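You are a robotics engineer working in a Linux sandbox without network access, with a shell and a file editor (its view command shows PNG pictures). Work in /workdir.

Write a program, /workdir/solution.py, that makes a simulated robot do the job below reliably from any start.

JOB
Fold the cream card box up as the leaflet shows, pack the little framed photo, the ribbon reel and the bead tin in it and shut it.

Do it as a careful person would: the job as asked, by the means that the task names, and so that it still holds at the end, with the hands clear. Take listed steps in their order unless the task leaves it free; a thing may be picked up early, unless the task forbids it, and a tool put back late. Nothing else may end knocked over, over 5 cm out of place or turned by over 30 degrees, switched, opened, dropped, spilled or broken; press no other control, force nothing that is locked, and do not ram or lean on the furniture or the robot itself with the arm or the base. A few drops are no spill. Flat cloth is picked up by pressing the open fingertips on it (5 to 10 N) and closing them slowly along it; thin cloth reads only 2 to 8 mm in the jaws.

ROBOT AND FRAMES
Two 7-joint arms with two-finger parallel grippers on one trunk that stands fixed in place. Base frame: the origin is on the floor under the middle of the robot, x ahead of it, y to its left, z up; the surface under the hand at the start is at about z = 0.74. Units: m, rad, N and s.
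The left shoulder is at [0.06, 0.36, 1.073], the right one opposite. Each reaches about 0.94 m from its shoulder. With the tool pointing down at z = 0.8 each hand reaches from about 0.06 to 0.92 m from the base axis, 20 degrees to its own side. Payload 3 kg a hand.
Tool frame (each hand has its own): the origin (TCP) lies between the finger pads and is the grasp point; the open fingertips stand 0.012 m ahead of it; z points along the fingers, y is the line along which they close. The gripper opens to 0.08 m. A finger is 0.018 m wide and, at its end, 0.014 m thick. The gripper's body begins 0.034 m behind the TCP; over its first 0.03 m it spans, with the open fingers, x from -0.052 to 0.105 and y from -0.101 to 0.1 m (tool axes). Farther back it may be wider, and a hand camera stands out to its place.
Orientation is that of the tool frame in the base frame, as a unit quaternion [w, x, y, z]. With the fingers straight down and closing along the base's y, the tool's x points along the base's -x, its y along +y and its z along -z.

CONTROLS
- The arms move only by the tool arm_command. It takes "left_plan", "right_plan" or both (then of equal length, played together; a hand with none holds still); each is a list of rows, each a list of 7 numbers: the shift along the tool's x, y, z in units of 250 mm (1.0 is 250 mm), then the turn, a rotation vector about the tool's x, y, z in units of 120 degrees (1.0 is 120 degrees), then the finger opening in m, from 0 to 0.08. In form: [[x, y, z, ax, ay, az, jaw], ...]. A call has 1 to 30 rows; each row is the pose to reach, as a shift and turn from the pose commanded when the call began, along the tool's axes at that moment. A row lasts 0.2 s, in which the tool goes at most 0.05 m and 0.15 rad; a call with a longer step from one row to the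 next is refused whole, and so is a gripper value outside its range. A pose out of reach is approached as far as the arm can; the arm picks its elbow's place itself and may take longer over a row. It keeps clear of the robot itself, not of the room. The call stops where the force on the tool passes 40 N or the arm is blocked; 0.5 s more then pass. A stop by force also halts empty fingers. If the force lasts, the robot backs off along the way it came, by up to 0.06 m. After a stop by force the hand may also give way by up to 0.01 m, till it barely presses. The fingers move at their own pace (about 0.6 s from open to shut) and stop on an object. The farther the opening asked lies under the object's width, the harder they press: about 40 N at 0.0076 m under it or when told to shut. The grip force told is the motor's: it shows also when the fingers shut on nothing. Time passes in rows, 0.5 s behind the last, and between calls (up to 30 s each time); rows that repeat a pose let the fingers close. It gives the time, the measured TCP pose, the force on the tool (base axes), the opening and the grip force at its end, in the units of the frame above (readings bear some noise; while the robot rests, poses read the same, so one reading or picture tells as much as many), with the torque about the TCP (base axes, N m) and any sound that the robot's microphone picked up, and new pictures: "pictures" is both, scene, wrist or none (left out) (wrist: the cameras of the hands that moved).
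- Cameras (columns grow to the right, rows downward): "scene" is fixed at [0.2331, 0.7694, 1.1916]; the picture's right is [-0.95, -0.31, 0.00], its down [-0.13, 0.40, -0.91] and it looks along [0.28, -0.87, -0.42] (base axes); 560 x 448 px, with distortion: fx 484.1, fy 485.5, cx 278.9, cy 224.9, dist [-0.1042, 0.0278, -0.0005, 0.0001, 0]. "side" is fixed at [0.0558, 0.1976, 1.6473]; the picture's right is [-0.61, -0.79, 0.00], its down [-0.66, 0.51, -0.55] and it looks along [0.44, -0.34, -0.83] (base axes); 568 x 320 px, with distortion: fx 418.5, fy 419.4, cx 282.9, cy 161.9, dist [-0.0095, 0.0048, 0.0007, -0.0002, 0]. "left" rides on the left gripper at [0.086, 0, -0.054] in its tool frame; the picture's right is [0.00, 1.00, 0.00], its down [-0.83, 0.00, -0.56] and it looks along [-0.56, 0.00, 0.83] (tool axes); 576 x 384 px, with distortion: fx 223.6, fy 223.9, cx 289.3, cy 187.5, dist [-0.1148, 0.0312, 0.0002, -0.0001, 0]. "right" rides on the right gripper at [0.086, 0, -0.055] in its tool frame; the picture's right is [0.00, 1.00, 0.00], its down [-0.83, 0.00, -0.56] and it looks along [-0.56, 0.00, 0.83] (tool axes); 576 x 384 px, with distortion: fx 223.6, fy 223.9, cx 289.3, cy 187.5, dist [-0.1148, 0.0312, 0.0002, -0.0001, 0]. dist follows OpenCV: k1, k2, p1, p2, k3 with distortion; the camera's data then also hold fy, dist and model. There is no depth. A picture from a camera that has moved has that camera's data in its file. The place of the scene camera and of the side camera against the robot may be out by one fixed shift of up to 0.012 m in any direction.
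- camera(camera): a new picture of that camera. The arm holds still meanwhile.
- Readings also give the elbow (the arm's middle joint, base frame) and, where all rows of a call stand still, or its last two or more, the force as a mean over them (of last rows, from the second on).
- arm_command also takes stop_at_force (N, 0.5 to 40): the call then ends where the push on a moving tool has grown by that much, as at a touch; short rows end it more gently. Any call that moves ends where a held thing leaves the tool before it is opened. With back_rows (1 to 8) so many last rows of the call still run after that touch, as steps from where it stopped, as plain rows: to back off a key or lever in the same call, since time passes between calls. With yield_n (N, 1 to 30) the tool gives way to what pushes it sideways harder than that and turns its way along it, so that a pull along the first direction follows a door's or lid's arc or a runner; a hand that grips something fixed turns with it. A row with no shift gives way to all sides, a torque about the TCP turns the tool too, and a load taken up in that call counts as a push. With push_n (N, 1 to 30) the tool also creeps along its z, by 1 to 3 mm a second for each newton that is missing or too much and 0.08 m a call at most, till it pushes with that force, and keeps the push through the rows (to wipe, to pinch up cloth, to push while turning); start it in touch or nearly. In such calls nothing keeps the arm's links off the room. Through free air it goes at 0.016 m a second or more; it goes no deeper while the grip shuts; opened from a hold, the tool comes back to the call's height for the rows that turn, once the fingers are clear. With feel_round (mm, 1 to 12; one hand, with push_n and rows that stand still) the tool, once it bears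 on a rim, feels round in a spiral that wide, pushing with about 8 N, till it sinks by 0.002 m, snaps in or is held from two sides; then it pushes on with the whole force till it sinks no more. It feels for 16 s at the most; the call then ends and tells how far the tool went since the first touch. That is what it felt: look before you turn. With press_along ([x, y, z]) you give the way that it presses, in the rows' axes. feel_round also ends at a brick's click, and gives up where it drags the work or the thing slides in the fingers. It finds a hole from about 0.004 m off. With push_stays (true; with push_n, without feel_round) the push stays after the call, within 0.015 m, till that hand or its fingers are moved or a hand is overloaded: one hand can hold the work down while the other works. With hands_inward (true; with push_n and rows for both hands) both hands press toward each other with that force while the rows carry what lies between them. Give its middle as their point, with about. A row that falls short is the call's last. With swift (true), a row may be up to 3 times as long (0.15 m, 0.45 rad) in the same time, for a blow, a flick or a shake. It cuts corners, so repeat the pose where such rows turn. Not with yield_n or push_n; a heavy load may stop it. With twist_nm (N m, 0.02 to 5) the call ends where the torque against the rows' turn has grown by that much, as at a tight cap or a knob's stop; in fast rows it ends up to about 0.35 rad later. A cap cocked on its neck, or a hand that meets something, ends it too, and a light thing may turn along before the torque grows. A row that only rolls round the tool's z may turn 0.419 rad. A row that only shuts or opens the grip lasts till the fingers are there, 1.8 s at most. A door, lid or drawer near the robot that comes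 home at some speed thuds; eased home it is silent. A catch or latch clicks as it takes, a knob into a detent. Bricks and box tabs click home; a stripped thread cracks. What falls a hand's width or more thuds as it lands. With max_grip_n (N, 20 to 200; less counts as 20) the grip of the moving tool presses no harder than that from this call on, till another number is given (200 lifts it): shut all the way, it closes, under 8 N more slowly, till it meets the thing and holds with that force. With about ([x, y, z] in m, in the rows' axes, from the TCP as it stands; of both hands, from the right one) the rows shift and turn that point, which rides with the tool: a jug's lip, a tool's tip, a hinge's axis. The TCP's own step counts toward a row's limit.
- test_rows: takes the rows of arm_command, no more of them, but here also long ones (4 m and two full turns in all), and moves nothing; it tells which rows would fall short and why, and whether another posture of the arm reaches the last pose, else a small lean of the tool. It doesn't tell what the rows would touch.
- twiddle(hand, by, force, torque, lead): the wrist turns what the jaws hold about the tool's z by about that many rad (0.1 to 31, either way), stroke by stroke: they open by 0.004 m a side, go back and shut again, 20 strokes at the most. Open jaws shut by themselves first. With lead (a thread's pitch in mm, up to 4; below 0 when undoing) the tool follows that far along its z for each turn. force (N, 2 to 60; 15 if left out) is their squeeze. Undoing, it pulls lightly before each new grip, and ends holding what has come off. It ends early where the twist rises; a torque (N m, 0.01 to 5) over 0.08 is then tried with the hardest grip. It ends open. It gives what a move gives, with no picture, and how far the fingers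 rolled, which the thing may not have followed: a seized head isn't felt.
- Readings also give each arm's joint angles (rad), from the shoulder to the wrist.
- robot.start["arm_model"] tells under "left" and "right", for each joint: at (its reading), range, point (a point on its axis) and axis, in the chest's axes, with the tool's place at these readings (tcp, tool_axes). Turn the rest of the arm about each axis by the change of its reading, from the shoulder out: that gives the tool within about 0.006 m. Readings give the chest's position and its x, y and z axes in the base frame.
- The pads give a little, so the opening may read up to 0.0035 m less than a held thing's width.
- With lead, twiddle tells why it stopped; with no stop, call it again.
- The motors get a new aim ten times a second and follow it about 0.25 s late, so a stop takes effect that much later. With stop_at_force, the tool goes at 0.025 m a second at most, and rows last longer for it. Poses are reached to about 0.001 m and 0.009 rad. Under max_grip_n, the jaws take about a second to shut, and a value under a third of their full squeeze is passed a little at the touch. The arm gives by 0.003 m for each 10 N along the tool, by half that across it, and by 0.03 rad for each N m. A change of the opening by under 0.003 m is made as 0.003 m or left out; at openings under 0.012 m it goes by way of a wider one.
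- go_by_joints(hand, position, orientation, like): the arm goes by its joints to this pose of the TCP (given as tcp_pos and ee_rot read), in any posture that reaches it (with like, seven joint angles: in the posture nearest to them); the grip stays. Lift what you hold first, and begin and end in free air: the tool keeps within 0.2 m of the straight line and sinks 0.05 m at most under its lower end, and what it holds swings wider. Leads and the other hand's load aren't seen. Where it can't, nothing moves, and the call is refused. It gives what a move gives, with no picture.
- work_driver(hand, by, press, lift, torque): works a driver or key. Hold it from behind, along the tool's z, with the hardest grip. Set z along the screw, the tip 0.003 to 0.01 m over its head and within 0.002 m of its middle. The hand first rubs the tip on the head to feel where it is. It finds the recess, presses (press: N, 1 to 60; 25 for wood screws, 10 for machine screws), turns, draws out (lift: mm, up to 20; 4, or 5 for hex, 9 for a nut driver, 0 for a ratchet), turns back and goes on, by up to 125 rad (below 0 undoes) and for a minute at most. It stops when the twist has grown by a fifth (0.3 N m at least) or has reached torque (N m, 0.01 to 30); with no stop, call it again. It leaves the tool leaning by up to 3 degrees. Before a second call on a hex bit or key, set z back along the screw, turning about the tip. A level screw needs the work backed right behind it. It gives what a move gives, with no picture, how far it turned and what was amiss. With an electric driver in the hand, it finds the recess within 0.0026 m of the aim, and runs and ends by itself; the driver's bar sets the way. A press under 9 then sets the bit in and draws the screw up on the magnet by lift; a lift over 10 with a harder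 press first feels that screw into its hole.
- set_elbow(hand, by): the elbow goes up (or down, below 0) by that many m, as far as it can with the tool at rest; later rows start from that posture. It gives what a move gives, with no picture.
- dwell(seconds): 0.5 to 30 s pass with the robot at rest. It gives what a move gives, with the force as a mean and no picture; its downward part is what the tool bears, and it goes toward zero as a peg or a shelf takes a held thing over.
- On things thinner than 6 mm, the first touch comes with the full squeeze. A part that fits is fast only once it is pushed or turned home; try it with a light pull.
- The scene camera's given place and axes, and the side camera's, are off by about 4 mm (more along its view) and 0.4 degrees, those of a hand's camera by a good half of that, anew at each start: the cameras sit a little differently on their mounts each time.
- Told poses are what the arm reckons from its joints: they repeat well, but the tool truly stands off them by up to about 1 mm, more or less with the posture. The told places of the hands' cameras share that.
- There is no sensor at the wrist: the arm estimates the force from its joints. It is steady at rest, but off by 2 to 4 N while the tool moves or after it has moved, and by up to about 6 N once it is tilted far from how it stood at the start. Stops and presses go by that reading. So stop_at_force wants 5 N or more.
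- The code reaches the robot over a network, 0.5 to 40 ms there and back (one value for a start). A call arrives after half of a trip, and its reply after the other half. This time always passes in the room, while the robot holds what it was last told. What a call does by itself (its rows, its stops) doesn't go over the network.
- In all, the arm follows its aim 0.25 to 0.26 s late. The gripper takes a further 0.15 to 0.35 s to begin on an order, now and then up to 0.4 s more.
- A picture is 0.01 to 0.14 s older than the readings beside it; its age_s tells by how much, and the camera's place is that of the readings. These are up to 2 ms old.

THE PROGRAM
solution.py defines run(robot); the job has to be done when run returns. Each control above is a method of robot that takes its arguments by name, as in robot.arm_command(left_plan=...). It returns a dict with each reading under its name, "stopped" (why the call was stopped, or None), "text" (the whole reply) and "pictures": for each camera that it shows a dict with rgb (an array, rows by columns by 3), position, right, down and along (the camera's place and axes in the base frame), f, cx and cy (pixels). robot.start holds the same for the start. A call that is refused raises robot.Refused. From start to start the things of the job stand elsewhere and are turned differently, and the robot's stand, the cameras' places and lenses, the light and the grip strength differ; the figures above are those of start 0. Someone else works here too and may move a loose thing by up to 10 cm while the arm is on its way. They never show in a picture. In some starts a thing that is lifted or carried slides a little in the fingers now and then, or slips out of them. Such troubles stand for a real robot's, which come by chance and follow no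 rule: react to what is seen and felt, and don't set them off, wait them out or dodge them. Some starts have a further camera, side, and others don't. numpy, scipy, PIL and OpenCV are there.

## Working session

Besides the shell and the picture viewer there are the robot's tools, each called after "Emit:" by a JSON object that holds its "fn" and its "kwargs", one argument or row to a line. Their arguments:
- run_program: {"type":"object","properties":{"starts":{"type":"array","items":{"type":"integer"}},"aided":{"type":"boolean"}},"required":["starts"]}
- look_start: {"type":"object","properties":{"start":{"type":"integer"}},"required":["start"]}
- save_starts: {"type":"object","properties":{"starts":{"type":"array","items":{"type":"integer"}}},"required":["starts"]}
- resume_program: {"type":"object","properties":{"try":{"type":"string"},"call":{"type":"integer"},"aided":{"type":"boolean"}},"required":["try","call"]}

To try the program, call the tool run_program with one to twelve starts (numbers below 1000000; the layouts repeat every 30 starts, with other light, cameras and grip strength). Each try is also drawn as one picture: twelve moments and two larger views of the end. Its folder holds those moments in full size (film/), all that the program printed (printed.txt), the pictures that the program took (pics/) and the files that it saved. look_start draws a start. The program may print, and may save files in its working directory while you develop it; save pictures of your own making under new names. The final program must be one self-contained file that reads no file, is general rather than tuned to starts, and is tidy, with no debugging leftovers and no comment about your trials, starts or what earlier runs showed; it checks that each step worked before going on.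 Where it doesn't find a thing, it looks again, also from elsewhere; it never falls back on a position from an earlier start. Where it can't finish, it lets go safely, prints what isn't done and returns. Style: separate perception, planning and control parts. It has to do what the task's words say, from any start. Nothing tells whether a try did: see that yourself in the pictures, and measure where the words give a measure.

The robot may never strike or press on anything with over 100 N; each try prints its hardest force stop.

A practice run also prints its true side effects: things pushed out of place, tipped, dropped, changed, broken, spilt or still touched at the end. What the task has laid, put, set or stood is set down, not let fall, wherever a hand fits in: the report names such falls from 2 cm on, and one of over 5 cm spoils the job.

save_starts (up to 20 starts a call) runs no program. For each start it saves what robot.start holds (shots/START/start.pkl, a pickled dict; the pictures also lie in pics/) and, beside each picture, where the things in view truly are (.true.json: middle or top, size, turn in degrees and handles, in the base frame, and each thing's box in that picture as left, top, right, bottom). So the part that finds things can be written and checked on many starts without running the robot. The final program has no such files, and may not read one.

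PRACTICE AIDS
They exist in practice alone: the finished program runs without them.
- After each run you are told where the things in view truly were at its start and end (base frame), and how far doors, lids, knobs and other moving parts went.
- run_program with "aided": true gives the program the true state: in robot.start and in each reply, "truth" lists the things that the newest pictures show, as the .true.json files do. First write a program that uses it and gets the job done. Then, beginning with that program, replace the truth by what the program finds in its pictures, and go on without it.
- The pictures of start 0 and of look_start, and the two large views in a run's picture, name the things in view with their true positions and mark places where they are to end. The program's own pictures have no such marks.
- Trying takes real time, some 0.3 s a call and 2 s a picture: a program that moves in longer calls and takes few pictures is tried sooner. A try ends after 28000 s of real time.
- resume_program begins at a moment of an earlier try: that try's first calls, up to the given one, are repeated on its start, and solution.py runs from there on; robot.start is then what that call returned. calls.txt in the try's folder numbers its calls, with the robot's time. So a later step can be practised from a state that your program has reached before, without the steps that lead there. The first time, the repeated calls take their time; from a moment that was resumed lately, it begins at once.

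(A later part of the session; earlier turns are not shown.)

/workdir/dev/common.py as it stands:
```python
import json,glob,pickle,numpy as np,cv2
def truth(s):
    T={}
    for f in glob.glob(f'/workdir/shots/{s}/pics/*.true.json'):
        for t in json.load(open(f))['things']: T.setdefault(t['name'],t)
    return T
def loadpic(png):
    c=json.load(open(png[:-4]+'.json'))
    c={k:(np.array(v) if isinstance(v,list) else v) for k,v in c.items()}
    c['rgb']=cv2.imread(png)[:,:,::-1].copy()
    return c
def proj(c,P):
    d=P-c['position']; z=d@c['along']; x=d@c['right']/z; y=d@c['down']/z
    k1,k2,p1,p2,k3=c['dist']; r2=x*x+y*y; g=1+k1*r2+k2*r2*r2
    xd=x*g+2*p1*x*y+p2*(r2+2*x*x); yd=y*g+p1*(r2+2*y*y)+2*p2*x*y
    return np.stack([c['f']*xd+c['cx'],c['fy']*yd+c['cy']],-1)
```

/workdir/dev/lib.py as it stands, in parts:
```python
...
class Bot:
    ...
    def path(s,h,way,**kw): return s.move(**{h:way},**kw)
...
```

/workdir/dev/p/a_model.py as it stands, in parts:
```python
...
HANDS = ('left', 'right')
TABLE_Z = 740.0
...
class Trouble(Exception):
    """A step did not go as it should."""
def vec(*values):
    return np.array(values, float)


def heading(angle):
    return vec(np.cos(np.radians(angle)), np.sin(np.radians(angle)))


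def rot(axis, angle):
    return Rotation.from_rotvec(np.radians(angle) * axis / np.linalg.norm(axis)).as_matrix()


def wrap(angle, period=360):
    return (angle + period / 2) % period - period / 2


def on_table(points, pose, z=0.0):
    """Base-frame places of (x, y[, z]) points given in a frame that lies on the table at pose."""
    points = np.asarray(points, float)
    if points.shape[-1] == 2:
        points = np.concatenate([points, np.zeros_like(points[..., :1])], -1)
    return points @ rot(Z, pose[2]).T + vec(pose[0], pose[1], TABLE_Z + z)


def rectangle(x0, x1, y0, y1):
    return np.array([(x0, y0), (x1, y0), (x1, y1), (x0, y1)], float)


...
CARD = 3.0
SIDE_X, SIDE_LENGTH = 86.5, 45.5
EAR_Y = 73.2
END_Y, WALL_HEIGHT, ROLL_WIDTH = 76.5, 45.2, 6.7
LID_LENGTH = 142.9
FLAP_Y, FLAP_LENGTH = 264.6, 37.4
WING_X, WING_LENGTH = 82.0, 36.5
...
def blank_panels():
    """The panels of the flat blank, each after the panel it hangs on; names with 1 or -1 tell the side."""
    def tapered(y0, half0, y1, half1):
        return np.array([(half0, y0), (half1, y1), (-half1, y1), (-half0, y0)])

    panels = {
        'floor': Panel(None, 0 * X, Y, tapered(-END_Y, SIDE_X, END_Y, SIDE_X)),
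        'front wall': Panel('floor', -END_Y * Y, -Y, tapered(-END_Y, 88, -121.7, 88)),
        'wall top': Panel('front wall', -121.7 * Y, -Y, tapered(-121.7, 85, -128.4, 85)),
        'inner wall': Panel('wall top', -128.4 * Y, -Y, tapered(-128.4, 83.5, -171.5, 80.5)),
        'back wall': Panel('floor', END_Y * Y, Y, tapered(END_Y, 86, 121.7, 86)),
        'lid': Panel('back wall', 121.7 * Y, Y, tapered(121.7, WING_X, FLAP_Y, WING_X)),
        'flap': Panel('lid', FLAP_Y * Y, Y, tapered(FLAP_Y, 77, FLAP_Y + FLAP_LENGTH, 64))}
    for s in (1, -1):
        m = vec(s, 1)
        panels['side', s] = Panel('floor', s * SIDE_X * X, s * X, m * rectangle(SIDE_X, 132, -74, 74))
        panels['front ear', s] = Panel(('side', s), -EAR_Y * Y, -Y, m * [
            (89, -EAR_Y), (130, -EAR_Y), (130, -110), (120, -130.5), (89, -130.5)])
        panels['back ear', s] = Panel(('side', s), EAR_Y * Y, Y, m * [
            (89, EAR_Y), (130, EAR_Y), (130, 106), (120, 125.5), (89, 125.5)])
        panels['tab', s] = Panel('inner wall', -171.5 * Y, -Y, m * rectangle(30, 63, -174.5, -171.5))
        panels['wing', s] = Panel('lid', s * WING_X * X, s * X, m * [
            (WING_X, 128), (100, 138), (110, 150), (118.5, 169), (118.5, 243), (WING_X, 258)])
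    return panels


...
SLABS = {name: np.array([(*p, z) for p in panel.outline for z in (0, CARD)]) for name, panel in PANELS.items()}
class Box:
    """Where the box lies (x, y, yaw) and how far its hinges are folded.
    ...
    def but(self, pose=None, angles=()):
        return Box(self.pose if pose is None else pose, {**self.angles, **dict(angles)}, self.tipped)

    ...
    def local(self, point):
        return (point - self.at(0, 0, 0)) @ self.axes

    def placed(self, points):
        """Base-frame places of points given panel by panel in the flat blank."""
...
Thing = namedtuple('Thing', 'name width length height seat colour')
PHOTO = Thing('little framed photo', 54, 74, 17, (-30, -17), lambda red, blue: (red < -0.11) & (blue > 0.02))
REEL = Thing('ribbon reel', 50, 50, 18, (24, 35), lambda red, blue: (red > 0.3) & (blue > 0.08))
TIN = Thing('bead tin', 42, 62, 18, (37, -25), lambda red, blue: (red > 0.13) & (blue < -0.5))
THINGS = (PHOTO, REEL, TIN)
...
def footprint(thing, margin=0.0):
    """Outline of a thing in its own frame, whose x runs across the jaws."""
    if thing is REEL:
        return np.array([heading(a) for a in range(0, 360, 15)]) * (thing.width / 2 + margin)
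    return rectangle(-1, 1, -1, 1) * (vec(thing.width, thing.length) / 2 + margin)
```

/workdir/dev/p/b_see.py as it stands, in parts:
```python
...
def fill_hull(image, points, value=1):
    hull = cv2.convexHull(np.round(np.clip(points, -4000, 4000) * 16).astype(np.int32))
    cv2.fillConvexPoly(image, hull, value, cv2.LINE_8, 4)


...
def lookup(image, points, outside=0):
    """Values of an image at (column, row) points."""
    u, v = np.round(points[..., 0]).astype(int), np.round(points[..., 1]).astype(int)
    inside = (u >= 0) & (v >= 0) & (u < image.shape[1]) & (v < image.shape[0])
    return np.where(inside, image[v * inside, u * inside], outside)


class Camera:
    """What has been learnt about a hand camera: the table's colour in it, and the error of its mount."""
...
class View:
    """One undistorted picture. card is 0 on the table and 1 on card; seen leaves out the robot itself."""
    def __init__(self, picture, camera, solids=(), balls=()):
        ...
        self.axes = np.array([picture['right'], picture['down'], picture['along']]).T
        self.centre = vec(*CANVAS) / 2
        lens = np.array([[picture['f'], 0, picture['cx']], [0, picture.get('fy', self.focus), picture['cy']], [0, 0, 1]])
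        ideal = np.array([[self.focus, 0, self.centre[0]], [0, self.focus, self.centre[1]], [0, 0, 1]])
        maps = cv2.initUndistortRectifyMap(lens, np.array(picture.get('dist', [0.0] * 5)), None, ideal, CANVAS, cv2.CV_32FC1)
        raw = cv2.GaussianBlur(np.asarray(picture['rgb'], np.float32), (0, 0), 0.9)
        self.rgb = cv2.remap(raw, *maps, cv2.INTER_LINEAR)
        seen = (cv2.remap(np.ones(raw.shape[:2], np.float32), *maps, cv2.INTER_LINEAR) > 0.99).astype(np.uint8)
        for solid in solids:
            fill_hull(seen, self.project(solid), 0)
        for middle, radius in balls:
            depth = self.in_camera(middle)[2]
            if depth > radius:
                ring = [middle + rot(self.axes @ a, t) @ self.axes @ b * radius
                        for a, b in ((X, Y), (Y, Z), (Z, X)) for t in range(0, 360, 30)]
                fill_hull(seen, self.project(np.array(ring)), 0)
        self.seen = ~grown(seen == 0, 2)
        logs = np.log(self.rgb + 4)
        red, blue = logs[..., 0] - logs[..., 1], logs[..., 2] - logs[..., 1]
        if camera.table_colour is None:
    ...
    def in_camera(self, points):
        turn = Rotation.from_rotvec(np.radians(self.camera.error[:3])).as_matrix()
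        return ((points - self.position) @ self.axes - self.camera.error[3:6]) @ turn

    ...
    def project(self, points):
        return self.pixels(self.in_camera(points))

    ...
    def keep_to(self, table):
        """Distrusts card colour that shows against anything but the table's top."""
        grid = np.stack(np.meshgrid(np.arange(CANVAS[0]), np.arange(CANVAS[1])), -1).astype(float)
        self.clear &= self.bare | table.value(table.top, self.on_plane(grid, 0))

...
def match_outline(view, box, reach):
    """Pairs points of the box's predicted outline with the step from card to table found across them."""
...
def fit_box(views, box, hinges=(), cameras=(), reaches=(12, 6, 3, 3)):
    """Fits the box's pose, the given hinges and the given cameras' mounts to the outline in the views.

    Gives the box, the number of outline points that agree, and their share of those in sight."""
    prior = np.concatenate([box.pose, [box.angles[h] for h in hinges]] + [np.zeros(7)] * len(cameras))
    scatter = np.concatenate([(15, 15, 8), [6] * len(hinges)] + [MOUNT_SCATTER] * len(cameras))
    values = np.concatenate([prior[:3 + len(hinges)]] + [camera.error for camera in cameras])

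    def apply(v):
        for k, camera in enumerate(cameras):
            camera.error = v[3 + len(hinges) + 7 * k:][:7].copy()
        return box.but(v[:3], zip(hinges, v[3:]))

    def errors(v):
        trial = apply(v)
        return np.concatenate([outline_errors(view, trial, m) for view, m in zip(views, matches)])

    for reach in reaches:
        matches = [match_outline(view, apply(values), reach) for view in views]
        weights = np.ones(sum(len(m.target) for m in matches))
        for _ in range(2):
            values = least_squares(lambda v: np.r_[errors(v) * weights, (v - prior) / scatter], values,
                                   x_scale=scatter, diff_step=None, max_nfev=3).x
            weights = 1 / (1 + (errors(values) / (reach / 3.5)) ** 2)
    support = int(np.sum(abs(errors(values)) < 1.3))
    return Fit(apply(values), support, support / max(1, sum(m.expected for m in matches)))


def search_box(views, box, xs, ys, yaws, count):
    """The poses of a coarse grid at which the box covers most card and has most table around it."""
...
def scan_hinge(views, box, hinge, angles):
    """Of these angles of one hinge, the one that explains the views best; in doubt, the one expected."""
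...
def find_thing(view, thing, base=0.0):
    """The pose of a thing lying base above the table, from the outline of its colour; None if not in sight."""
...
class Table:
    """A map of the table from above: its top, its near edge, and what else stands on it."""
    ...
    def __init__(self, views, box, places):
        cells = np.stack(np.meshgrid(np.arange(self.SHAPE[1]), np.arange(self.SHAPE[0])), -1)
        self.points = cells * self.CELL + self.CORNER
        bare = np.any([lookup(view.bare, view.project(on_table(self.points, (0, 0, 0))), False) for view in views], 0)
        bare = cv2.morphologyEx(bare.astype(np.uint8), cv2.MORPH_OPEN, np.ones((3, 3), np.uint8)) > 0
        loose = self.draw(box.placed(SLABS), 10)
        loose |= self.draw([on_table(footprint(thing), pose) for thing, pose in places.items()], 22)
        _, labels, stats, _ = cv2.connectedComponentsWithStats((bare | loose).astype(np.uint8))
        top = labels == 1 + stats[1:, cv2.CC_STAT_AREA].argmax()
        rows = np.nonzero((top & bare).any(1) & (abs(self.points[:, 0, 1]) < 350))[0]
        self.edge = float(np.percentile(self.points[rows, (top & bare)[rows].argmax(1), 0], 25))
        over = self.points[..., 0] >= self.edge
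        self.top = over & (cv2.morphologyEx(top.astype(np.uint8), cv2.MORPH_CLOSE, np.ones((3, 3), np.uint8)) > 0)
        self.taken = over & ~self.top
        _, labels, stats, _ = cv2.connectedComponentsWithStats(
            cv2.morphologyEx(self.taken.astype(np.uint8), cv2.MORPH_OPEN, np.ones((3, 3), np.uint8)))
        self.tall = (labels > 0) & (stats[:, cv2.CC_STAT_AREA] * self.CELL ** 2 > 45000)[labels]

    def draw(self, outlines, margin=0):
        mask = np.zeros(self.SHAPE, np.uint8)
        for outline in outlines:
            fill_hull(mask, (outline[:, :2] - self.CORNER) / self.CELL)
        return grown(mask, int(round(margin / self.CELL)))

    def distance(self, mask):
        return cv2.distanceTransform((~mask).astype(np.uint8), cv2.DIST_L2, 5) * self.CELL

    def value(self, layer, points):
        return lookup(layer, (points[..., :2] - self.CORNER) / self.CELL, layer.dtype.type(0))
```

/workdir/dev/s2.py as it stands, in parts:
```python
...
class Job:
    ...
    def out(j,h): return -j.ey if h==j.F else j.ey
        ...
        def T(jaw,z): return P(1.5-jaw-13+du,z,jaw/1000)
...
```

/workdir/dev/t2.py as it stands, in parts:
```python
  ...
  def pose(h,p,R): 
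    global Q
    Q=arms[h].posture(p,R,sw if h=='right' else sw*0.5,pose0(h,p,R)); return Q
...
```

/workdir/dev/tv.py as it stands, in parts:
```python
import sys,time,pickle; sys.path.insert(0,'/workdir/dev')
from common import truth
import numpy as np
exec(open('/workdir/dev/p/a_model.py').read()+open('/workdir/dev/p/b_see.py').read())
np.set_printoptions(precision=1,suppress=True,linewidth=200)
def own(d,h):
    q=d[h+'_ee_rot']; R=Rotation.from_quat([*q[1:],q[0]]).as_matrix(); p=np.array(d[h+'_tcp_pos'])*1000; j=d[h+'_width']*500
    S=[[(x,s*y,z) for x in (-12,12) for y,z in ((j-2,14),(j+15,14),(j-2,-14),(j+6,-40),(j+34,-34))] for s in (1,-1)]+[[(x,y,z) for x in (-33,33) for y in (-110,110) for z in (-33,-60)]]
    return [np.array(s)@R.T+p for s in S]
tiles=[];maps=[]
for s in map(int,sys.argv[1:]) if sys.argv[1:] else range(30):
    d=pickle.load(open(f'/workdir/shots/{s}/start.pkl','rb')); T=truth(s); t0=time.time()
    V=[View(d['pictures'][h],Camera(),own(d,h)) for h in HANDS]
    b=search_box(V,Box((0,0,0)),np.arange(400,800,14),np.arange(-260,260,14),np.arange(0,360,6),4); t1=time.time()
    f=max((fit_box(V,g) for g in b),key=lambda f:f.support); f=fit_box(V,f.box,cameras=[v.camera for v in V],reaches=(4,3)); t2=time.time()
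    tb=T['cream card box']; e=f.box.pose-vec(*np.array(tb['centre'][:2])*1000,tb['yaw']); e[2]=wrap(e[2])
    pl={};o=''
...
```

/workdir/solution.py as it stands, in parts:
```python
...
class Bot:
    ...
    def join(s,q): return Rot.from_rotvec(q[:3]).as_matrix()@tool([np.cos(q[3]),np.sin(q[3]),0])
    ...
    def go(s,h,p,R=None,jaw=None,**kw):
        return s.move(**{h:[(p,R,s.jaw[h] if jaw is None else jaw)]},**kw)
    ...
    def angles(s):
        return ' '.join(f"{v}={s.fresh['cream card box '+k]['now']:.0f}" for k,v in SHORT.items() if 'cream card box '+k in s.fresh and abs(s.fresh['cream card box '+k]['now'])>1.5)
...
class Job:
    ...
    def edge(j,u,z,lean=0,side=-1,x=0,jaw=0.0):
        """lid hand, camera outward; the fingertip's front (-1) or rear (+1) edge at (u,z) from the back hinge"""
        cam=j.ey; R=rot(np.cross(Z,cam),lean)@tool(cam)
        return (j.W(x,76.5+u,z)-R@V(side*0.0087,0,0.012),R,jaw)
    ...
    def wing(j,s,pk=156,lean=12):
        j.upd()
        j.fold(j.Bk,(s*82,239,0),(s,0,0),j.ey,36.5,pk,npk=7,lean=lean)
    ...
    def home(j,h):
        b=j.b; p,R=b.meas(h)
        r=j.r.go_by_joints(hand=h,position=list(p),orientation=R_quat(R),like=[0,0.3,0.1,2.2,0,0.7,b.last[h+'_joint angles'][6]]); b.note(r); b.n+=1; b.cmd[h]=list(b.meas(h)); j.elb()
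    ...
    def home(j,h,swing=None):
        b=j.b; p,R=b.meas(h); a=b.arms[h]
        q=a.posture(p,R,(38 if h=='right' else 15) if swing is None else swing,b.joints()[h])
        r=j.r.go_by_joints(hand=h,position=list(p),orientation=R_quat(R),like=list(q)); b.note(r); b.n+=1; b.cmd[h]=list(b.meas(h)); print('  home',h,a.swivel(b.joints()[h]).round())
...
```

View /workdir/out/m2.png

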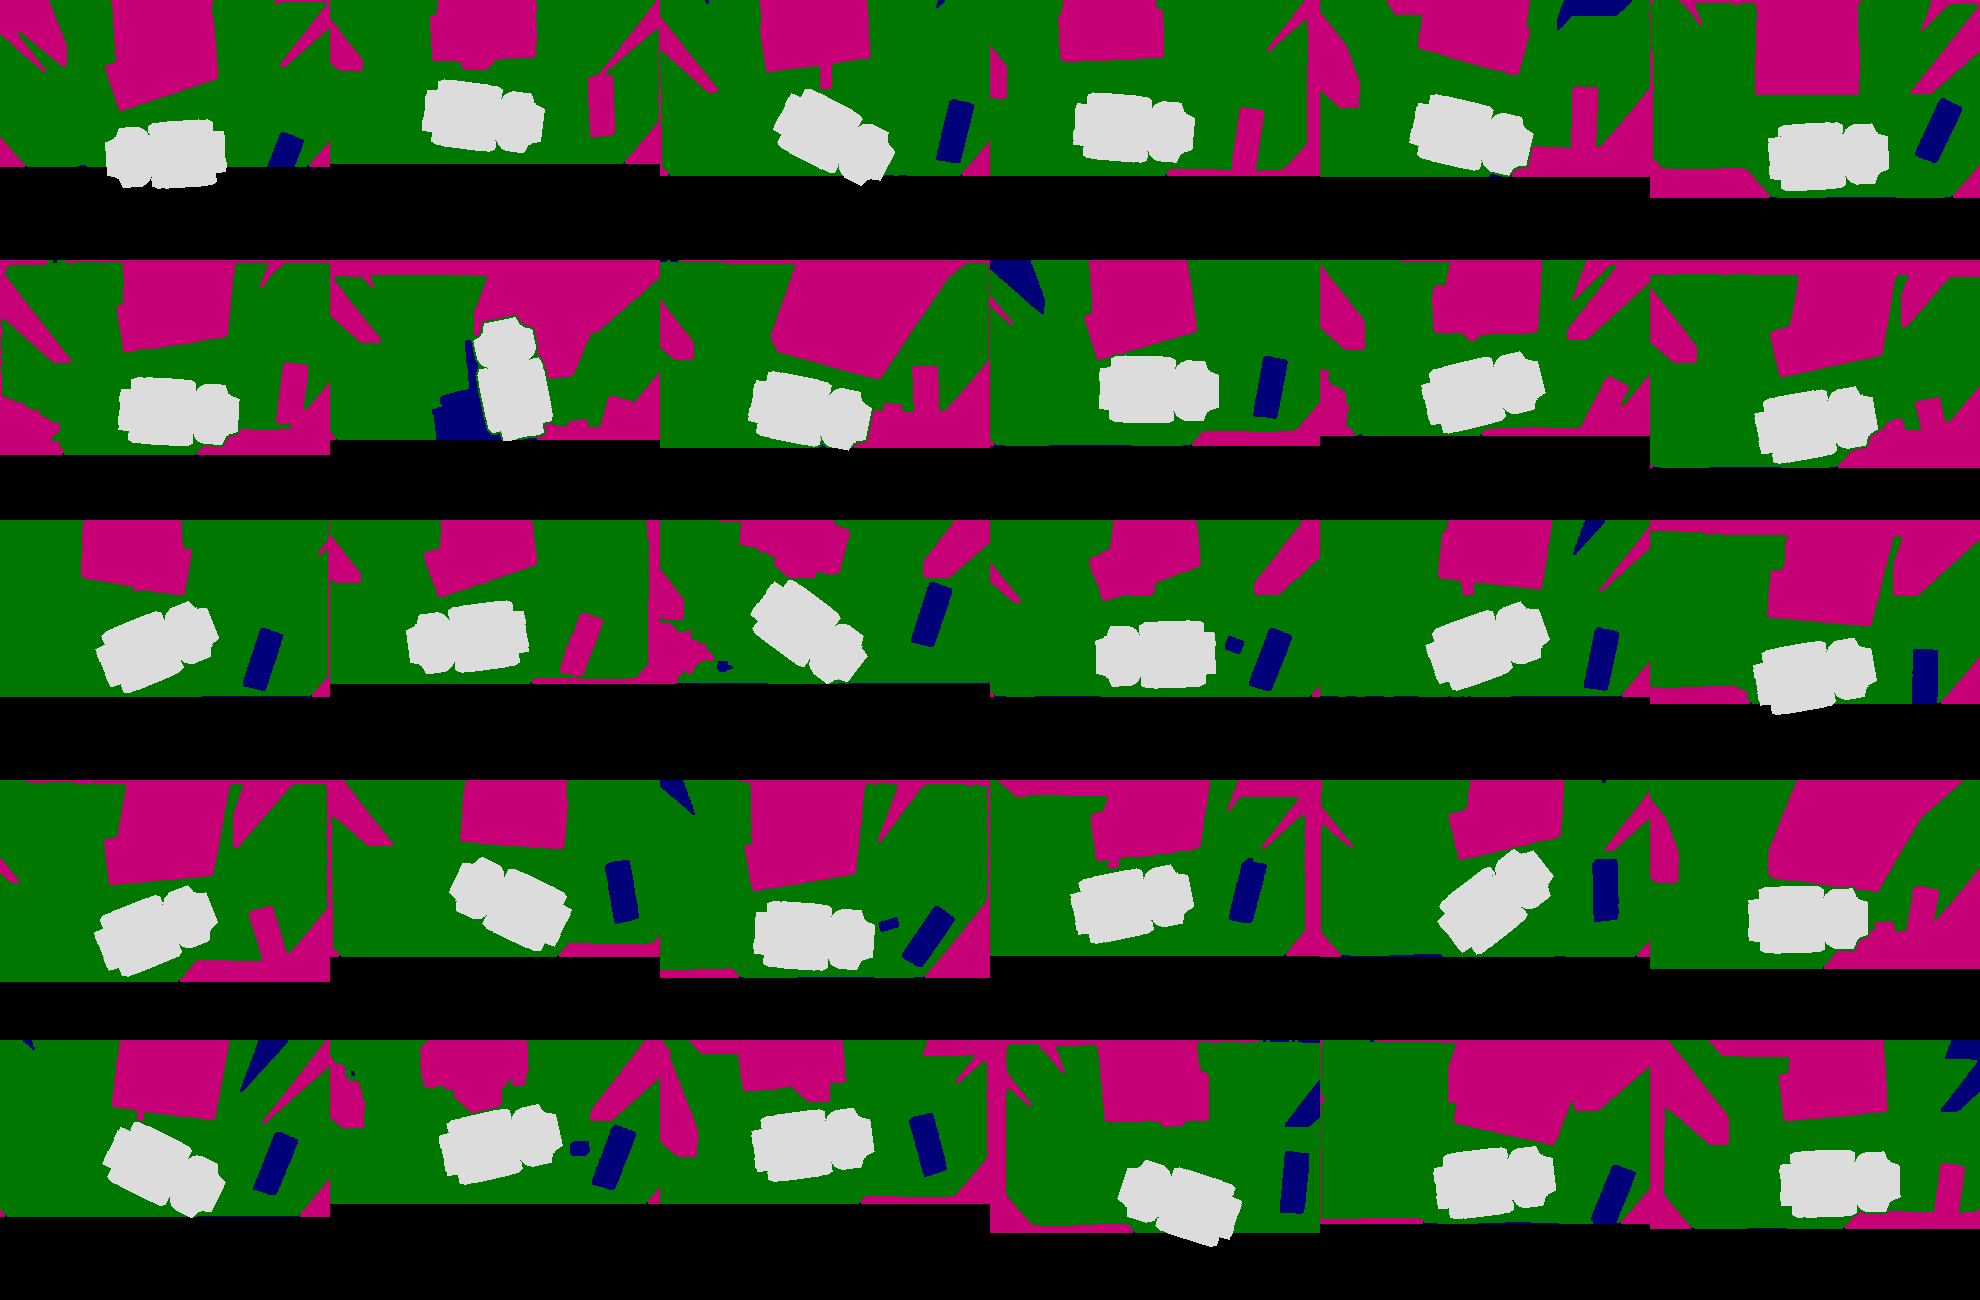

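```bash
cd /workdir; for r in runs/03[5-8]* runs/06*; do echo $r $(tail -1 $r/calls.txt) $(stat -c '%y' $r/solution.py | cut -c12-19) $(stat -c '%y' $r/film.png| cut -c12-19); done; stat -c '%y' solution.py; python3 - <<'EOF'
import pickle,numpy as np
np.set_printoptions(precision=3,suppress=True,linewidth=200)
d=pickle.load(open('/workdir/shots/5/start.pkl','rb'))
print(d['arm_model']['left']['range'],d['arm_model']['right']['range']); print(d['text'][:1500])
EOF
grep -h -i -E "click|sound" runs/04[0-3]*/printed.txt | head -5
```

```text
runs/035_start5 32 76.6 s camera 12:19:07 00:00:00
runs/036_start5
runs/037_start5 26 153.7 s dwell 12:24:20 00:00:00
runs/038_start5 69 218.8 s camera 12:31:56 00:00:00
runs/060_start5 219 540.9 s camera 14:50:59 00:00:00
runs/061_start5 247 625.9 s camera 14:56:26 00:00:00
runs/062_start10 30 31.4 s camera 15:05:04 00:00:00
runs/063_start5 215 537.8 s camera 15:08:32 00:00:00
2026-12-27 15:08:10.468193850 +0000
[[-2.86234, 2.86234], [-1.72788, 1.72788], [-2.86234, 2.86234], [0.10472, 3.03687], [-2.86234, 2.86234], [-0.57596, 3.12414], [-3.64774, 2.07694]] [[-2.86234, 2.86234], [-1.72788, 1.72788], [-2.86234, 2.86234], [0.10472, 3.03687], [-2.86234, 2.86234], [-0.57596, 3.12414], [-3.64774, 2.07694]]
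clock: 0.0
left_tcp_pos: [0.6025, 0.2248, 1.0384]
left_ee_rot: [0.0, -0.002, 1.0, -0.002]
left_contact_force: [0.0, 0.0, 0.0]
left_moment: [0.0, 0.0, 0.0]
left_width: 0.08
left_grasp_force: 0.1
left_joint angles: [0.162, 0.066, 0.084, 2.073, -0.003, 1.002, 0.25]
left_elbow: [0.1599, 0.3369, 1.3829]
right_tcp_pos: [0.4806, -0.2047, 1.0351]
right_ee_rot: [0.0, 0.0, 1.0, 0.0]
right_contact_force: [0.0, 0.0, 0.0]
right_moment: [0.0, 0.0, 0.0]
right_width: 0.08
right_grasp_force: 0.0
right_joint angles: [0.188, -0.258, 0.161, 2.449, 0.051, 0.948, 0.316]
right_elbow: [0.0559, -0.3472, 1.399]
chest position: [-0.0001, -0.0, 1.0731]
chest axes: [[1.0, 0.0, 0.0], [0.0, 1.0, 0.0], [0.0, 0.0, 1.0]]
   ! 5 heard: click, clicktail: cannot open 'runs/036_start5/calls.txt' for reading: No such file or directory
stat: cannot statx 'runs/036_start5/solution.py': No such file or directory
stat: cannot statx 'runs/036_start5/film.png': No such file or directory
```

```bash
cd /workdir; python3 - <<'EOF'
p='dev/p/b_see.py'; s=open(p).read()
s=s.replace('''        bare = np.any([lookup(view.bare, view.project(on_table(self.points, (0, 0, 0))), False) for view in views], 0)
''','''        pixels = [view.project(on_table(self.points, (0, 0, 0))) for view in views]
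        seen = np.any([lookup(view.seen, p, False) for view, p in zip(views, pixels)], 0)
        bare = np.any([lookup(view.bare, p, False) for view, p in zip(views, pixels)], 0)
''').replace('''        self.taken = over & ~self.top
        _, labels, stats, _ = cv2.connectedComponentsWithStats(
            cv2.morphologyEx(self.taken.astype(np.uint8), cv2.MORPH_OPEN, np.ones((3, 3), np.uint8)))
        self.tall = (labels > 0) & (stats[:, cv2.CC_STAT_AREA] * self.CELL ** 2 > 45000)[labels]
''','''        self.taken = cv2.morphologyEx((over & seen & ~self.top).astype(np.uint8), cv2.MORPH_OPEN, np.ones((3, 3), np.uint8)) > 0
        _, labels, stats, _ = cv2.connectedComponentsWithStats(self.taken.astype(np.uint8))
        self.tall = (labels > 0) & (stats[:, cv2.CC_STAT_AREA] * self.CELL ** 2 > 45000)[labels]
''')
open(p,'w').write(s)
p='dev/p/a_model.py'; s=open(p).read()
s=s.replace("(red > 0.13) & (blue < -0.5)","(red > 0.0) & (blue < -0.48)").replace("(-30, -17)","(-30, -15)")
open(p,'w').write(s)
EOF
cat > dev/tm.py <<'EOF'
import sys,time,pickle; sys.path.insert(0,'/workdir/dev')
sys.argv=sys.argv[:1]
src=open('/workdir/dev/tv.py').read(); exec(src[:src.index('tiles=[]')])
maps=[];out={}
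for s in range(30):
    d=pickle.load(open(f'/workdir/shots/{s}/start.pkl','rb')); T=truth(s)
    V=[View(d['pictures'][h],Camera(),own(d,h)) for h in HANDS]+[View(d['pictures'][c],Camera()) for c in ('scene','side')]
    tb=T['cream card box']; box=Box((*np.array(tb['centre'][:2])*1000,tb['yaw']))
    pl={th:vec(*np.array(T[th.name]['centre'][:2])*1000,T[th.name]['yaw']+(90 if th is TIN else 0)) for th in THINGS}
    tab=Table(V,box,pl); out[s]=(tab,box,pl)
    def foot(y):
        r=(abs(tab.points[...,1]-y)<35)&tab.tall&(tab.points[...,0]>tab.edge+200)
        return int(tab.points[...,0][r].min()-tab.edge) if r.any() else 999
    print(s,'edge',tab.edge,'box',int(box.pose[0]-tab.edge),'foot',[foot(y) for y in (240,180,120,60,0,-60,-120,-180,-240)])
    m=np.dstack([tab.tall*200,tab.top*120,tab.taken*120]).astype(np.uint8); m[tab.draw(box.placed(SLABS))]=220; maps.append(m.transpose(1,0,2)[::-1,::-1][:,40:-30])
pickle.dump({s:(t.__dict__,b.pose,{k.name:v for k,v in p.items()}) for s,(t,b,p) in out.items()},open('/workdir/out/maps.pkl','wb'))
cv2.imwrite('/workdir/out/m2.png',np.concatenate([np.concatenate(maps[i:i+6],1) for i in range(0,30,6)],0)[:,:,::-1])
EOF
python3 dev/tm.py
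```

```text
0 edge 332.0 box 190 foot [512, 372, 372, 392, 408, 428, 448, 468, 492]
1 edge 480.0 box 196 foot [412, 412, 416, 416, 420, 420, 424, 428, 999]
2 edge 432.0 box 177 foot [424, 420, 428, 436, 444, 452, 464, 472, 999]
3 edge 432.0 box 195 foot [472, 472, 476, 480, 480, 484, 999, 999, 999]
4 edge 432.0 box 177 foot [524, 512, 496, 480, 464, 452, 436, 436, 999]
5 edge 324.0 box 188 foot [444, 444, 444, 440, 440, 440, 440, 440, 804]
6 edge 332.0 box 203 foot [999, 472, 440, 444, 452, 460, 472, 480, 488]
7 edge 160.0 box 336 foot [924, 924, 520, 480, 488, 488, 496, 496, 504]
8 edge 324.0 box 219 foot [999, 448, 432, 416, 400, 380, 360, 352, 348]
9 edge 348.0 box 272 foot [416, 404, 412, 420, 448, 468, 488, 504, 999]
10 edge 332.0 box 268 foot [999, 520, 520, 508, 508, 516, 516, 516, 520]
11 edge 106.0 box 368 foot [978, 694, 566, 570, 582, 594, 606, 622, 634]
12 edge 428.0 box 182 foot [460, 448, 432, 428, 416, 408, 408, 999, 999]
13 edge 468.0 box 205 foot [376, 364, 380, 400, 420, 440, 460, 484, 999]
14 edge 480.0 box 242 foot [999, 999, 999, 999, 999, 999, 999, 999, 999]
15 edge 428.0 box 174 foot [999, 999, 432, 428, 448, 468, 488, 512, 999]
16 edge 100.0 box 516 foot [999, 999, 999, 999, 999, 999, 999, 999, 999]
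17 edge 272.0 box 237 foot [812, 476, 476, 468, 464, 460, 456, 448, 448]
18 edge 332.0 box 185 foot [416, 388, 392, 396, 404, 408, 416, 420, 428]
19 edge 428.0 box 192 foot [999, 999, 464, 460, 456, 452, 448, 444, 436]
20 edge 336.0 box 181 foot [376, 380, 388, 400, 408, 416, 428, 999, 999]
21 edge 428.0 box 205 foot [392, 388, 388, 396, 404, 416, 420, 432, 999]
22 edge 424.0 box 194 foot [999, 999, 440, 400, 408, 420, 436, 448, 464]
23 edge 214.0 box 367 foot [999, 999, 534, 530, 518, 510, 502, 494, 490]
24 edge 428.0 box 213 foot [999, 452, 440, 432, 428, 420, 408, 404, 404]
25 edge 480.0 box 232 foot [999, 999, 999, 999, 999, 999, 999, 999, 999]
26 edge 476.0 box 240 foot [456, 464, 464, 464, 472, 480, 496, 999, 999]
27 edge 340.0 box 131 foot [999, 488, 488, 492, 492, 492, 492, 496, 496]
28 edge 100.0 box 467 foot [204, 204, 204, 204, 204, 204, 204, 204, 204]
29 edge 376.0 box 189 foot [999, 999, 444, 444, 444, 448, 456, 460, 476]
```

```bash
cd /workdir; for r in 041 042 043 049 052 053; do echo "== $r"; sed -n '/^def run/,$p' runs/${r}_start5/solution.py; done; cat runs/043_start5/printed.txt | cut -c1-170; cut -c1-150 runs/042_start5/printed.txt | tail -32
```

```text
== 041
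def run(robot):
    j=Job(robot); b=j.b; h=j.F
    j.park(j.F); j.upd()
    j.hold(j.Bk,-38*j.near,97,-j.near*j.ex,n=27); j.upd()
    du,z0=j.lift(h,(0,-125,0),(0,-1,0),j.near*j.ex,46.5)
    j.wait(5)
    P,uz=j.plane(h,(0,-76.6,0),(0,-1,0),j.near*j.ex)
    b.path(h,[P(70,62),P(104,58)]); b.show('off',h)
    print(du,z0)
    j.roll(38*j.near,du,z0)
    b.cam('scene')
== 042
def run(robot):
    j=Job(robot); b=j.b; h=j.F
    j.pinch(38*j.near,0.9,0.3,[(27,9,0),(27,7,0),(23,7,1),(19,7,3),(15,7,6),(12,7,9,0),(11,7,12,0),(10,7,6,0),(10,7,0,0),(10,7,0,30)])
    j.up(h,0.07,pics='both'); b.show('up',h)
== 043
def run(robot):
    j=Job(robot); b=j.b; h=j.F
    R=tool(j.near*j.ex)
    P=lambda y,z:(j.W(38*j.near,y,z)-R@V(0,0,0.012),R,0.0)
    b.path(h,[P(-68,70)]*4,free=True); b.path(h,[P(-68,54)],free=True)
    for z in (50,48,46,44,42,40):
        r=b.path(h,[P(-68,z)]*3); b.show(f'z{z}',h)
    print(r['text'])
    j.up(h,0.07,pics='both'); b.show('up',h)
== 049
def run(robot):
    j=Job(robot); b=j.b
    j.park(j.F); j.park(j.Bk); j.home(j.F); j.home(j.Bk); j.upd()
    j.hold(j.Bk,0,245,j.ey,jaw=0.06,n=25)
    j.tip()
    b.cam('side'); b.show('end')
== 052
def run(robot):
    j=Job(robot); b=j.b
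    b.cam('side'); j.upd()
    j.park(j.Bk); j.home(j.Bk); j.home(j.F)
    j.hold(j.F,0,136,-j.ey,jaw=0.06,n=27); b.show('hold',j.F); j.sw()
    for s in (j.near,-j.near): j.wing(s,lean=10); j.sw()
    j.park(j.Bk)
    j.flap2()
    b.cam('side'); b.show('end')
== 053
def run(robot):
    j=Job(robot); b=j.b
    b.cam('side'); j.upd()
    j.park(j.Bk)
    j.flap2(); j.park(j.Bk)
    b.cam('side'); b.show('end')
    j.up(j.F,0.01); b.show('F off',j.F)
[3] z50: Rs=90 Ls=90 RFe=90 RBe=93 LBe=92 F=90 T=78 I=100 | box ([0.511, -0.012, 0.741], -177.0, 0) | [470  54 802] F [0 0 0] w 0.0
[4] z48: Rs=90 Ls=90 RFe=90 RBe=93 LBe=92 F=89 T=80 I=98 | [470  54 801] F [1 1 2] w 0.0
   ! 5 heard: click, click
[5] z46: Rs=90 Ls=90 RFe=90 RBe=93 LBe=92 F=90 T=81 I=98 | [469  53 800] F [-1  1  6] w 0.0
[6] z44: Rs=90 Ls=90 RFe=90 RBe=93 LBe=92 F=90 T=81 I=98 | [469  53 800] F [ 1  1 10] w 0.0
[7] z42: Rs=90 Ls=90 RFe=90 RBe=93 LBe=92 F=91 T=85 I=94 | [469  53 800] F [-4  2 18] w 0.0
[8] z40: Rs=90 Ls=90 RFe=90 RBe=93 LBe=92 F=91 T=85 I=94 | [469  53 800] F [-5  3 22] w 0.0
clock: 260.1
left_tcp_pos: [0.4694, 0.0529, 0.7995]
left_ee_rot: [0.002, -0.025, 1.0, 0.0]
left_contact_force: [-4.7, 2.8, 22.2]
left_mean force: [-4.81, 2.8, 22.33]
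left_moment: [0.22, 0.13, -0.01]
left_width: 0.0
left_grasp_force: 22.7
left_joint angles: [-0.051, 0.524, 0.623, 2.302, -0.667, 0.494, 1.162]
left_elbow: [0.2778, 0.3231, 1.313]
right_tcp_pos: [0.5513, -0.1073, 0.7548]
right_ee_rot: [-0.001, 1.0, 0.028, 0.005]
right_contact_force: [-0.2, -0.4, 31.0]
right_mean force: [-0.17, -0.35, 30.78]
right_moment: [-0.17, -0.13, 0.14]
right_width: 0.0796
right_grasp_force: 0.1
right_joint angles: [-0.374, 0.857, 0.792, 2.084, -1.059, 0.665, -2.039]
right_elbow: [0.339, -0.4061, 1.236]
left joints allow a turn about the tool's z of: [5.061, -2.094]
chest position: [-0.001, 0.0003, 1.0731]
chest axes: [[1.0, 0.0, 0.001], [0.0, 1.0, -0.0002], [-0.001, 0.0002, 1.0]]
[9] up: Rs=90 Ls=90 RBe=93 LBe=92 F=89 T=86 I=94 | [469  53 869] F [0 0 0] w 0.0
[1] p(27, 9, 0) g=1.9: Rs=90 Ls=90 RFe=90 LFe=90 RBe=93 LBe=92 F=89 T=97 I=59 | box ([0.511, -0.013, 0.741], -177.0, 0) | [470  52 762] F [0 0 5] w 26
[2] p(27, 7, 0) g=0.9: Rs=90 Ls=90 RFe=90 LFe=90 RBe=93 LBe=92 F=89 T=97 I=60 | [469  52 760] F [-1  0  5] w 26.5
[3] p(23, 7, 1) g=7.3: Rs=90 Ls=90 RFe=90 LFe=90 RBe=93 LBe=92 F=89 T=96 I=62 | [469  52 760] F [ 1 -3  2] w 24.8
[4] p(19, 7, 3) g=10.3: Rs=90 Ls=90 RFe=90 LFe=90 RBe=93 LBe=92 F=89 T=90 I=71 | [469  53 760] F [ 1 -6  3] w 22.4
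[5] p(15, 7, 6) g=12.0: Rs=90 Ls=90 RFe=90 LFe=90 RBe=93 LBe=92 F=88 T=80 I=86 | [469  56 760] F [ 2 -6  4] w 18.2
[6] p(12, 7, 9, 0) g=28.6: Rs=90 Ls=90 RFe=90 LFe=90 RBe=93 LBe=92 F=89 T=72 I=100 | [469  59 760] F [ 3 -6  2] w 14.0
[7] p(11, 7, 12, 0) g=24.5: Rs=90 Ls=90 RFe=90 LFe=90 RBe=93 LBe=92 F=90 T=70 I=109 | [469  60 760] F [ 3 -6  2] w 12.6
[8] p(10, 7, 6, 0) g=29.7: Rs=90 Ls=90 RFe=90 LFe=90 RBe=93 LBe=92 F=90 T=71 I=109 | box ([0.511, -0.012, 0.741], -177.0, 0) | [469  60 760] F [-1 -4 
[9] p(10, 7, 0, 0) g=29.5: Rs=90 Ls=90 RFe=90 LFe=90 RBe=93 LBe=92 F=90 T=78 I=102 | [469  60 759] F [1 0 2] w 9.1
[10] p(10, 7, 0, 30) g=0.2: Rs=90 Ls=90 RFe=90 LFe=90 RBe=93 LBe=92 F=90 T=78 I=100 | [469  59 759] F [-2 -1  0] w 30.2
[11] up: Rs=90 Ls=90 RFe=90 LFe=90 RBe=93 LBe=92 F=90 T=78 I=100 | [470  59 828] F [0 0 1] w 30.2
```

```bash
cd /workdir/dev/p; cat >> b_see.py <<'EOF'
class Scene:
    """What is known of the table, the box and the things to pack."""

    def __init__(self):
        self.table = self.box = None
        self.places = {}
        self.packed = set()

    @staticmethod
    def find_blank(views):
        guesses = search_box(views, Box((0, 0, 0)), np.arange(330, 830, 16), np.arange(-320, 321, 16),
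                             np.arange(0, 360, 6), 6)
        fit = max((fit_box(views, guess, reaches=(14, 7, 5)) for guess in guesses), key=lambda f: f.support)
        return fit.box if fit.support > 70 and fit.share > 0.3 else None

    def survey(self, views, box):
        """Calibrates the cameras on the flat blank and maps the table; False if the views disagree."""
        cameras = list({id(view.camera): view.camera for view in views}.values())
        fit = fit_box(views, box, cameras=cameras, reaches=(10, 6, 4, 3))
        if min(fit_box([view], fit.box, reaches=()).share for view in views) < 0.55:
            for camera in cameras:
                camera.error[:] = 0
            return False
        self.box = fit.box
        self.follow_things(views)
        self.table = Table(views, self.box, self.places)
        return True

    def follow_box(self, views, doubtful=(), rivals=()):
        """Finds the box again and measures its folds, the doubtful ones afresh; False if it is not found."""
        for view in views:
            view.keep_to(self.table)
        fits = [fit_box(views, box) for box in (self.box, *rivals)]
        if max(fit.share for fit in fits) < 0.85:
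            x, y, yaw = self.box.pose
            span = np.arange(-144, 145, 12)
            for box in (self.box, *rivals):
                fits += [fit_box(views, g) for g in search_box(views, box, x + span, y + span, yaw + span / 3, 1)]
        box = max(fits, key=lambda f: f.support).box
        for hinge in doubtful:
            box = box.but(angles={hinge: scan_hinge(views, box, hinge, np.arange(0, 131, 4))})
        folded = [hinge for hinge, angle in box.angles.items() if angle or hinge in doubtful]
        fit = fit_box(views, box, folded if len(views) > 1 else (), reaches=(6, 4, 3))
        if fit.support < 35 or fit.share < 0.45:
            return False
        self.box = fit.box
        return True

    def follow_things(self, views):
        """Notes the place of each thing in sight, from the nearest view; gives those seen."""
        seen = set()
        for thing in THINGS:
            found = [(np.linalg.norm(view.in_camera(on_table((0, 0), pose))), pose) for view in views
                     for pose in [find_thing(view, thing, CARD * (thing in self.packed))] if pose is not None]
            if found:
                self.places[thing] = min(found, key=lambda f: f[0])[1]
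                seen.add(thing)
        return seen


EOF
cat > c_plan.py <<'EOF'
# ======================================================================================
# Planning
# ======================================================================================

Pose = namedtuple('Pose', 'position axes jaw')
TIP, FINGER, HALF_FINGER = 12.0, 13.0, 8.7       # tips ahead of the tool point; a finger's thickness; half its width
OPEN = 80.0
SHOULDER = {'left': vec(60, 360, 1073), 'right': vec(60, -360, 1073)}


def tool(camera_side, lean=0.0):
    """Tool axes with the fingers down and the camera to this side; lean tips the wrist toward the camera."""
    return rot(np.cross(Z, camera_side), lean) @ np.array([camera_side, np.cross(camera_side, Z), -Z]).T


def touching(place, axes, jaw, point=(0, 0, TIP)):
    """The pose that puts a point of the tool at a place."""
    return Pose(place - axes @ vec(*point), axes, jaw)


def shifted(pose, shift, jaw=None):
    return Pose(pose.position + shift, pose.axes, pose.jaw if jaw is None else jaw)


def pushing(hand, pose, force):
    """The aim beyond a pose in contact at which the arm's give makes it push with this force."""
    out = (pose.position - SHOULDER[hand]) * (1, 1, 0)
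    out /= np.linalg.norm(out)
    return shifted(pose, 0.47 * force + 0.06 * force[2] * Z + 0.154 * (out * force[2] + Z * (out @ force)))


class Stance:
    """The box as the robot stands to it: which hand has which end, and which side is the near one."""

    def __init__(self, box):
        self.box, self.ex, self.ey = box, box.axes[:, 0], box.axes[:, 1]
        self.near = 1 if self.ex[0] < 0 else -1
        self.front, self.back = HANDS[::self.near]
        self.homeward = self.near * self.ex

    def outward(self, hand):
        return -self.ey if hand == self.front else self.ey

    def height(self):
        return max(slab[:, 2].max() for slab in self.box.placed(SLABS)) - TABLE_Z

    def watching(self, hand, y=None):
        """Above the hand's own end of the box, with the camera on the whole of it."""
        y = y or (-170 if hand == self.front else 200)
        return Pose(self.box.at(0, y, max(200, self.height() + 65)), tool(self.outward(hand), -12), OPEN)

    def aside(self, hand):
        return Pose(self.box.at(0, -320 if hand == self.front else 380, 225), tool(self.outward(hand)), OPEN)

    def across(self, tilt):
        """Tool axes with the jaws along the box; tilt tips the wrist toward the lid end."""
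        axes = rot(self.ex, -tilt) @ tool(self.homeward)
        return axes, np.sign(tool(self.homeward)[:, 1] @ -self.ey)

    def poking(self, hand, y, z, lean, force=0.0):
        """Shut fingertips, leaning outward, with their inner edge at y, z on the box's middle line."""
        axes = tool(self.outward(hand), lean)
        return pushing(hand, touching(self.box.at(0, y, z), axes, 0, (-HALF_FINGER, 0, TIP)), -force * self.outward(hand))

    def handle(self, jaw, above=0.0):
        """The hand and its pose for gripping the box: by the front roll once that is there, else by the near side."""
        if self.box.angles['front wall'] < 80:
            return self.front, Pose(self.box.at(self.near * SIDE_X, 20, 36 + above), tool(-self.ey), jaw)
        tilt = self.box.angles['back wall'] * self.box.tipped
        y, z = vec(END_Y, CARD / 2) + 149.8 * heading(180 - tilt) + (39.5 + above) * heading(90 - tilt)
        return self.back if self.box.tipped else self.front, Pose(self.box.at(0, y, z), self.across(tilt)[0], jaw)


class Blade:
    """The outer face of a finger in the upright plane across a crease: u runs outward from it and z up."""

    def __init__(self, hand, box, crease, outward, length, camera_side, lean=0.0):
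        self.hand, self.length, self.lean = hand, length, lean
        self.origin, self.outward = box.at(*crease, 0), box.axes @ outward
        self.axes = tool(camera_side, lean)
        self.felt = vec(0, 0)             # where the crease proved to be, by touch

    def point(self, jaw):
        return vec(7.5 * np.sign(self.lean), -np.sign(self.axes[:, 1] @ self.outward) * (FINGER + jaw / 2), TIP)

    def at(self, u, z, jaw=0.0, force=(0, 0)):
        place = self.origin + self.outward * (u + self.felt[0]) + Z * (z + self.felt[1])
        return pushing(self.hand, touching(place, self.axes, jaw, self.point(jaw)), self.outward * force[0] + Z * force[1])

    def read(self, pose):
        offset = pose.position + pose.axes @ self.point(0) - self.origin
        return vec(offset @ self.outward, offset[2]) - self.felt

    def on_edge(self, angle, force, height):
        """Pressing on the panel's cut edge, toward the crease, with the tip this high at the start."""
        u, z = vec(0, height + 0.8) + (self.length - 1) * heading(angle) + 0.8 * heading(angle - 90)
        return self.at(u + 0.5 * np.cos(np.radians(angle)) - 0.5 * (1 - np.sin(np.radians(angle))), z,
                       force=-force * heading(angle))

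    def on_face(self, angle, force=0.0, beyond=0.0, spread=False):
        """Pushing on the panel's outer face; spread keeps the other finger behind the crease."""
        reach = self.length + beyond + np.interp(angle, (105, 140), (-13.5, -4.5))
        u, z = vec(0.07 * max(0, 105 - angle), CARD / 2) + reach * heading(angle) + CARD / 2 * heading(angle - 90)
        return self.at(u, z, max(0, 2 * (20 - u)) * spread, force * heading(angle + 90))

    def on_roll(self, wall, roll, along, jaw=0.0, drop=0.0):
        """On the inner wall, so far along it, with the front wall and the two creases at its top folded so far."""
        u, z = roll_point(wall, roll, along) + drop * vec(0.27, -1)
        return self.at(u, max(3, z), jaw)


def roll_point(wall, roll, along):
    return (vec(0, CARD / 2) + WALL_HEIGHT * heading(wall) + ROLL_WIDTH * heading(wall + roll / 2)
            + along * heading(wall + roll) + CARD / 2 * heading(wall + roll - 90))


def roll_paths(blade):
    """Raises the front wall and rolls the inner wall over it; the outer finger ends up backing the wall."""
    raising = [blade.at(104, 12), blade.at(102, 4)] + [
        blade.on_roll(wall, roll, 46, drop=27) for wall, roll in
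        ((0, 37), (4, 45), (8, 52), (14, 57), (20, 62), (28, 65), (35, 68))]
    rolling = [blade.on_roll(*way) for way in (
        (42, 68, 18), (50, 68, 19), (58, 67, 20), (65, 66, 21, 20), (72, 65, 23, 30), (80, 64, 25, 40),
        (85, 63, 28, 50), (90, 62, 31, 60), (90, 66, 35, 60), (90, 70, 39, 60), (90, 80, 42, 60), (90, 90, 44, 60))]
    tucking = []
    for stop in (105, 115, 125, 135, 145, 153, 160):
        for roll in (stop - 6, stop - 3, stop, stop):
            u, z = roll_point(89, roll, np.interp(roll, (90, 150), (31, 38.5)))
            tucking.append(blade.at(u - FINGER, z, 60 if roll < 116 else 4.5 - u))
    return raising, rolling, tucking


def pinch_path(stance, blade):
    """Squeezes the inner wall upright with a rock of the wrist, so that its tabs come over their slots."""
    way = []
    for width, z, rock, jaw in ((27, 9, 0, 27), (27, 7, 0, 27), (23, 7, 1, 23), (19, 7, 3, 19), (15, 7, 6, 15),
                                (12, 7, 9, 0), (11, 7, 12, 0), (10, 7, 6, 0), (10, 7, 0, 0)):
        axes, front = stance.across(-rock)
        place = blade.origin + blade.outward * (CARD / 2 + blade.felt[0]) + Z * (z + blade.felt[1])
        way += [touching(place, axes, jaw, (0, front * width / 2, TIP))] * 5
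    return way


def ear_pose(stance, side, end, angle, gap=0.0):
    """The narrow side of the fingertips on an ear that is folded by this angle."""
    along, inward = end * Y, -side * X
    cos, sin = heading(angle)
    place = vec(side * 87.5, end * EAR_Y, np.interp(angle, (0, 40, 90, 120, 158), (8, 9, 15, 11, 7)))
    place += 38 * (along * cos + inward * sin) + (CARD / 2 + gap) * (along * sin - inward * cos)
    cos, sin = heading(np.clip(angle, 5, 140))
    axes = tool(stance.box.axes @ (along * sin - inward * cos), np.interp(angle, (90, 140), (10, 4)))
    return touching(stance.box.at(*place), axes, 0, (-HALF_FINGER, 0, TIP))


def tipping_pose(stance, angle, force=0.0, gap=0.0):
    """Fingertips on the front wall of the tray tipped by this angle, pushing toward the back crease."""
    y, z = (154.6 + gap) * heading(180 - angle) + 28.5 * heading(90 - angle)
    pose = stance.poking(stance.front, END_Y + y, CARD / 2 + z, 0)
    return pushing(stance.front, pose, -force * (stance.ey * y + Z * z) / np.hypot(y, z))


def lid_point(wall, lid, along, gap=0.0):
    return (vec(END_Y, CARD / 2) + WALL_HEIGHT * heading(wall) + along * heading(wall + lid)
            + (CARD / 2 + gap) * heading(wall + lid - 90))


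def lid_pose(stance, wall, lid, along, jaw=0.0, gap=0.0):
    """The leading finger on the outside of the lid, the wrist leaning back."""
    axes, front = stance.across(50)
    corner = jaw / 2 + np.interp(130 - wall - lid, (-3, 3), (0, FINGER))
    return touching(stance.box.at(0, *lid_point(wall, lid, along, gap)), axes, jaw, (0, front * corner, TIP))


def spanning_pose(stance, ajar, gap=0.0):
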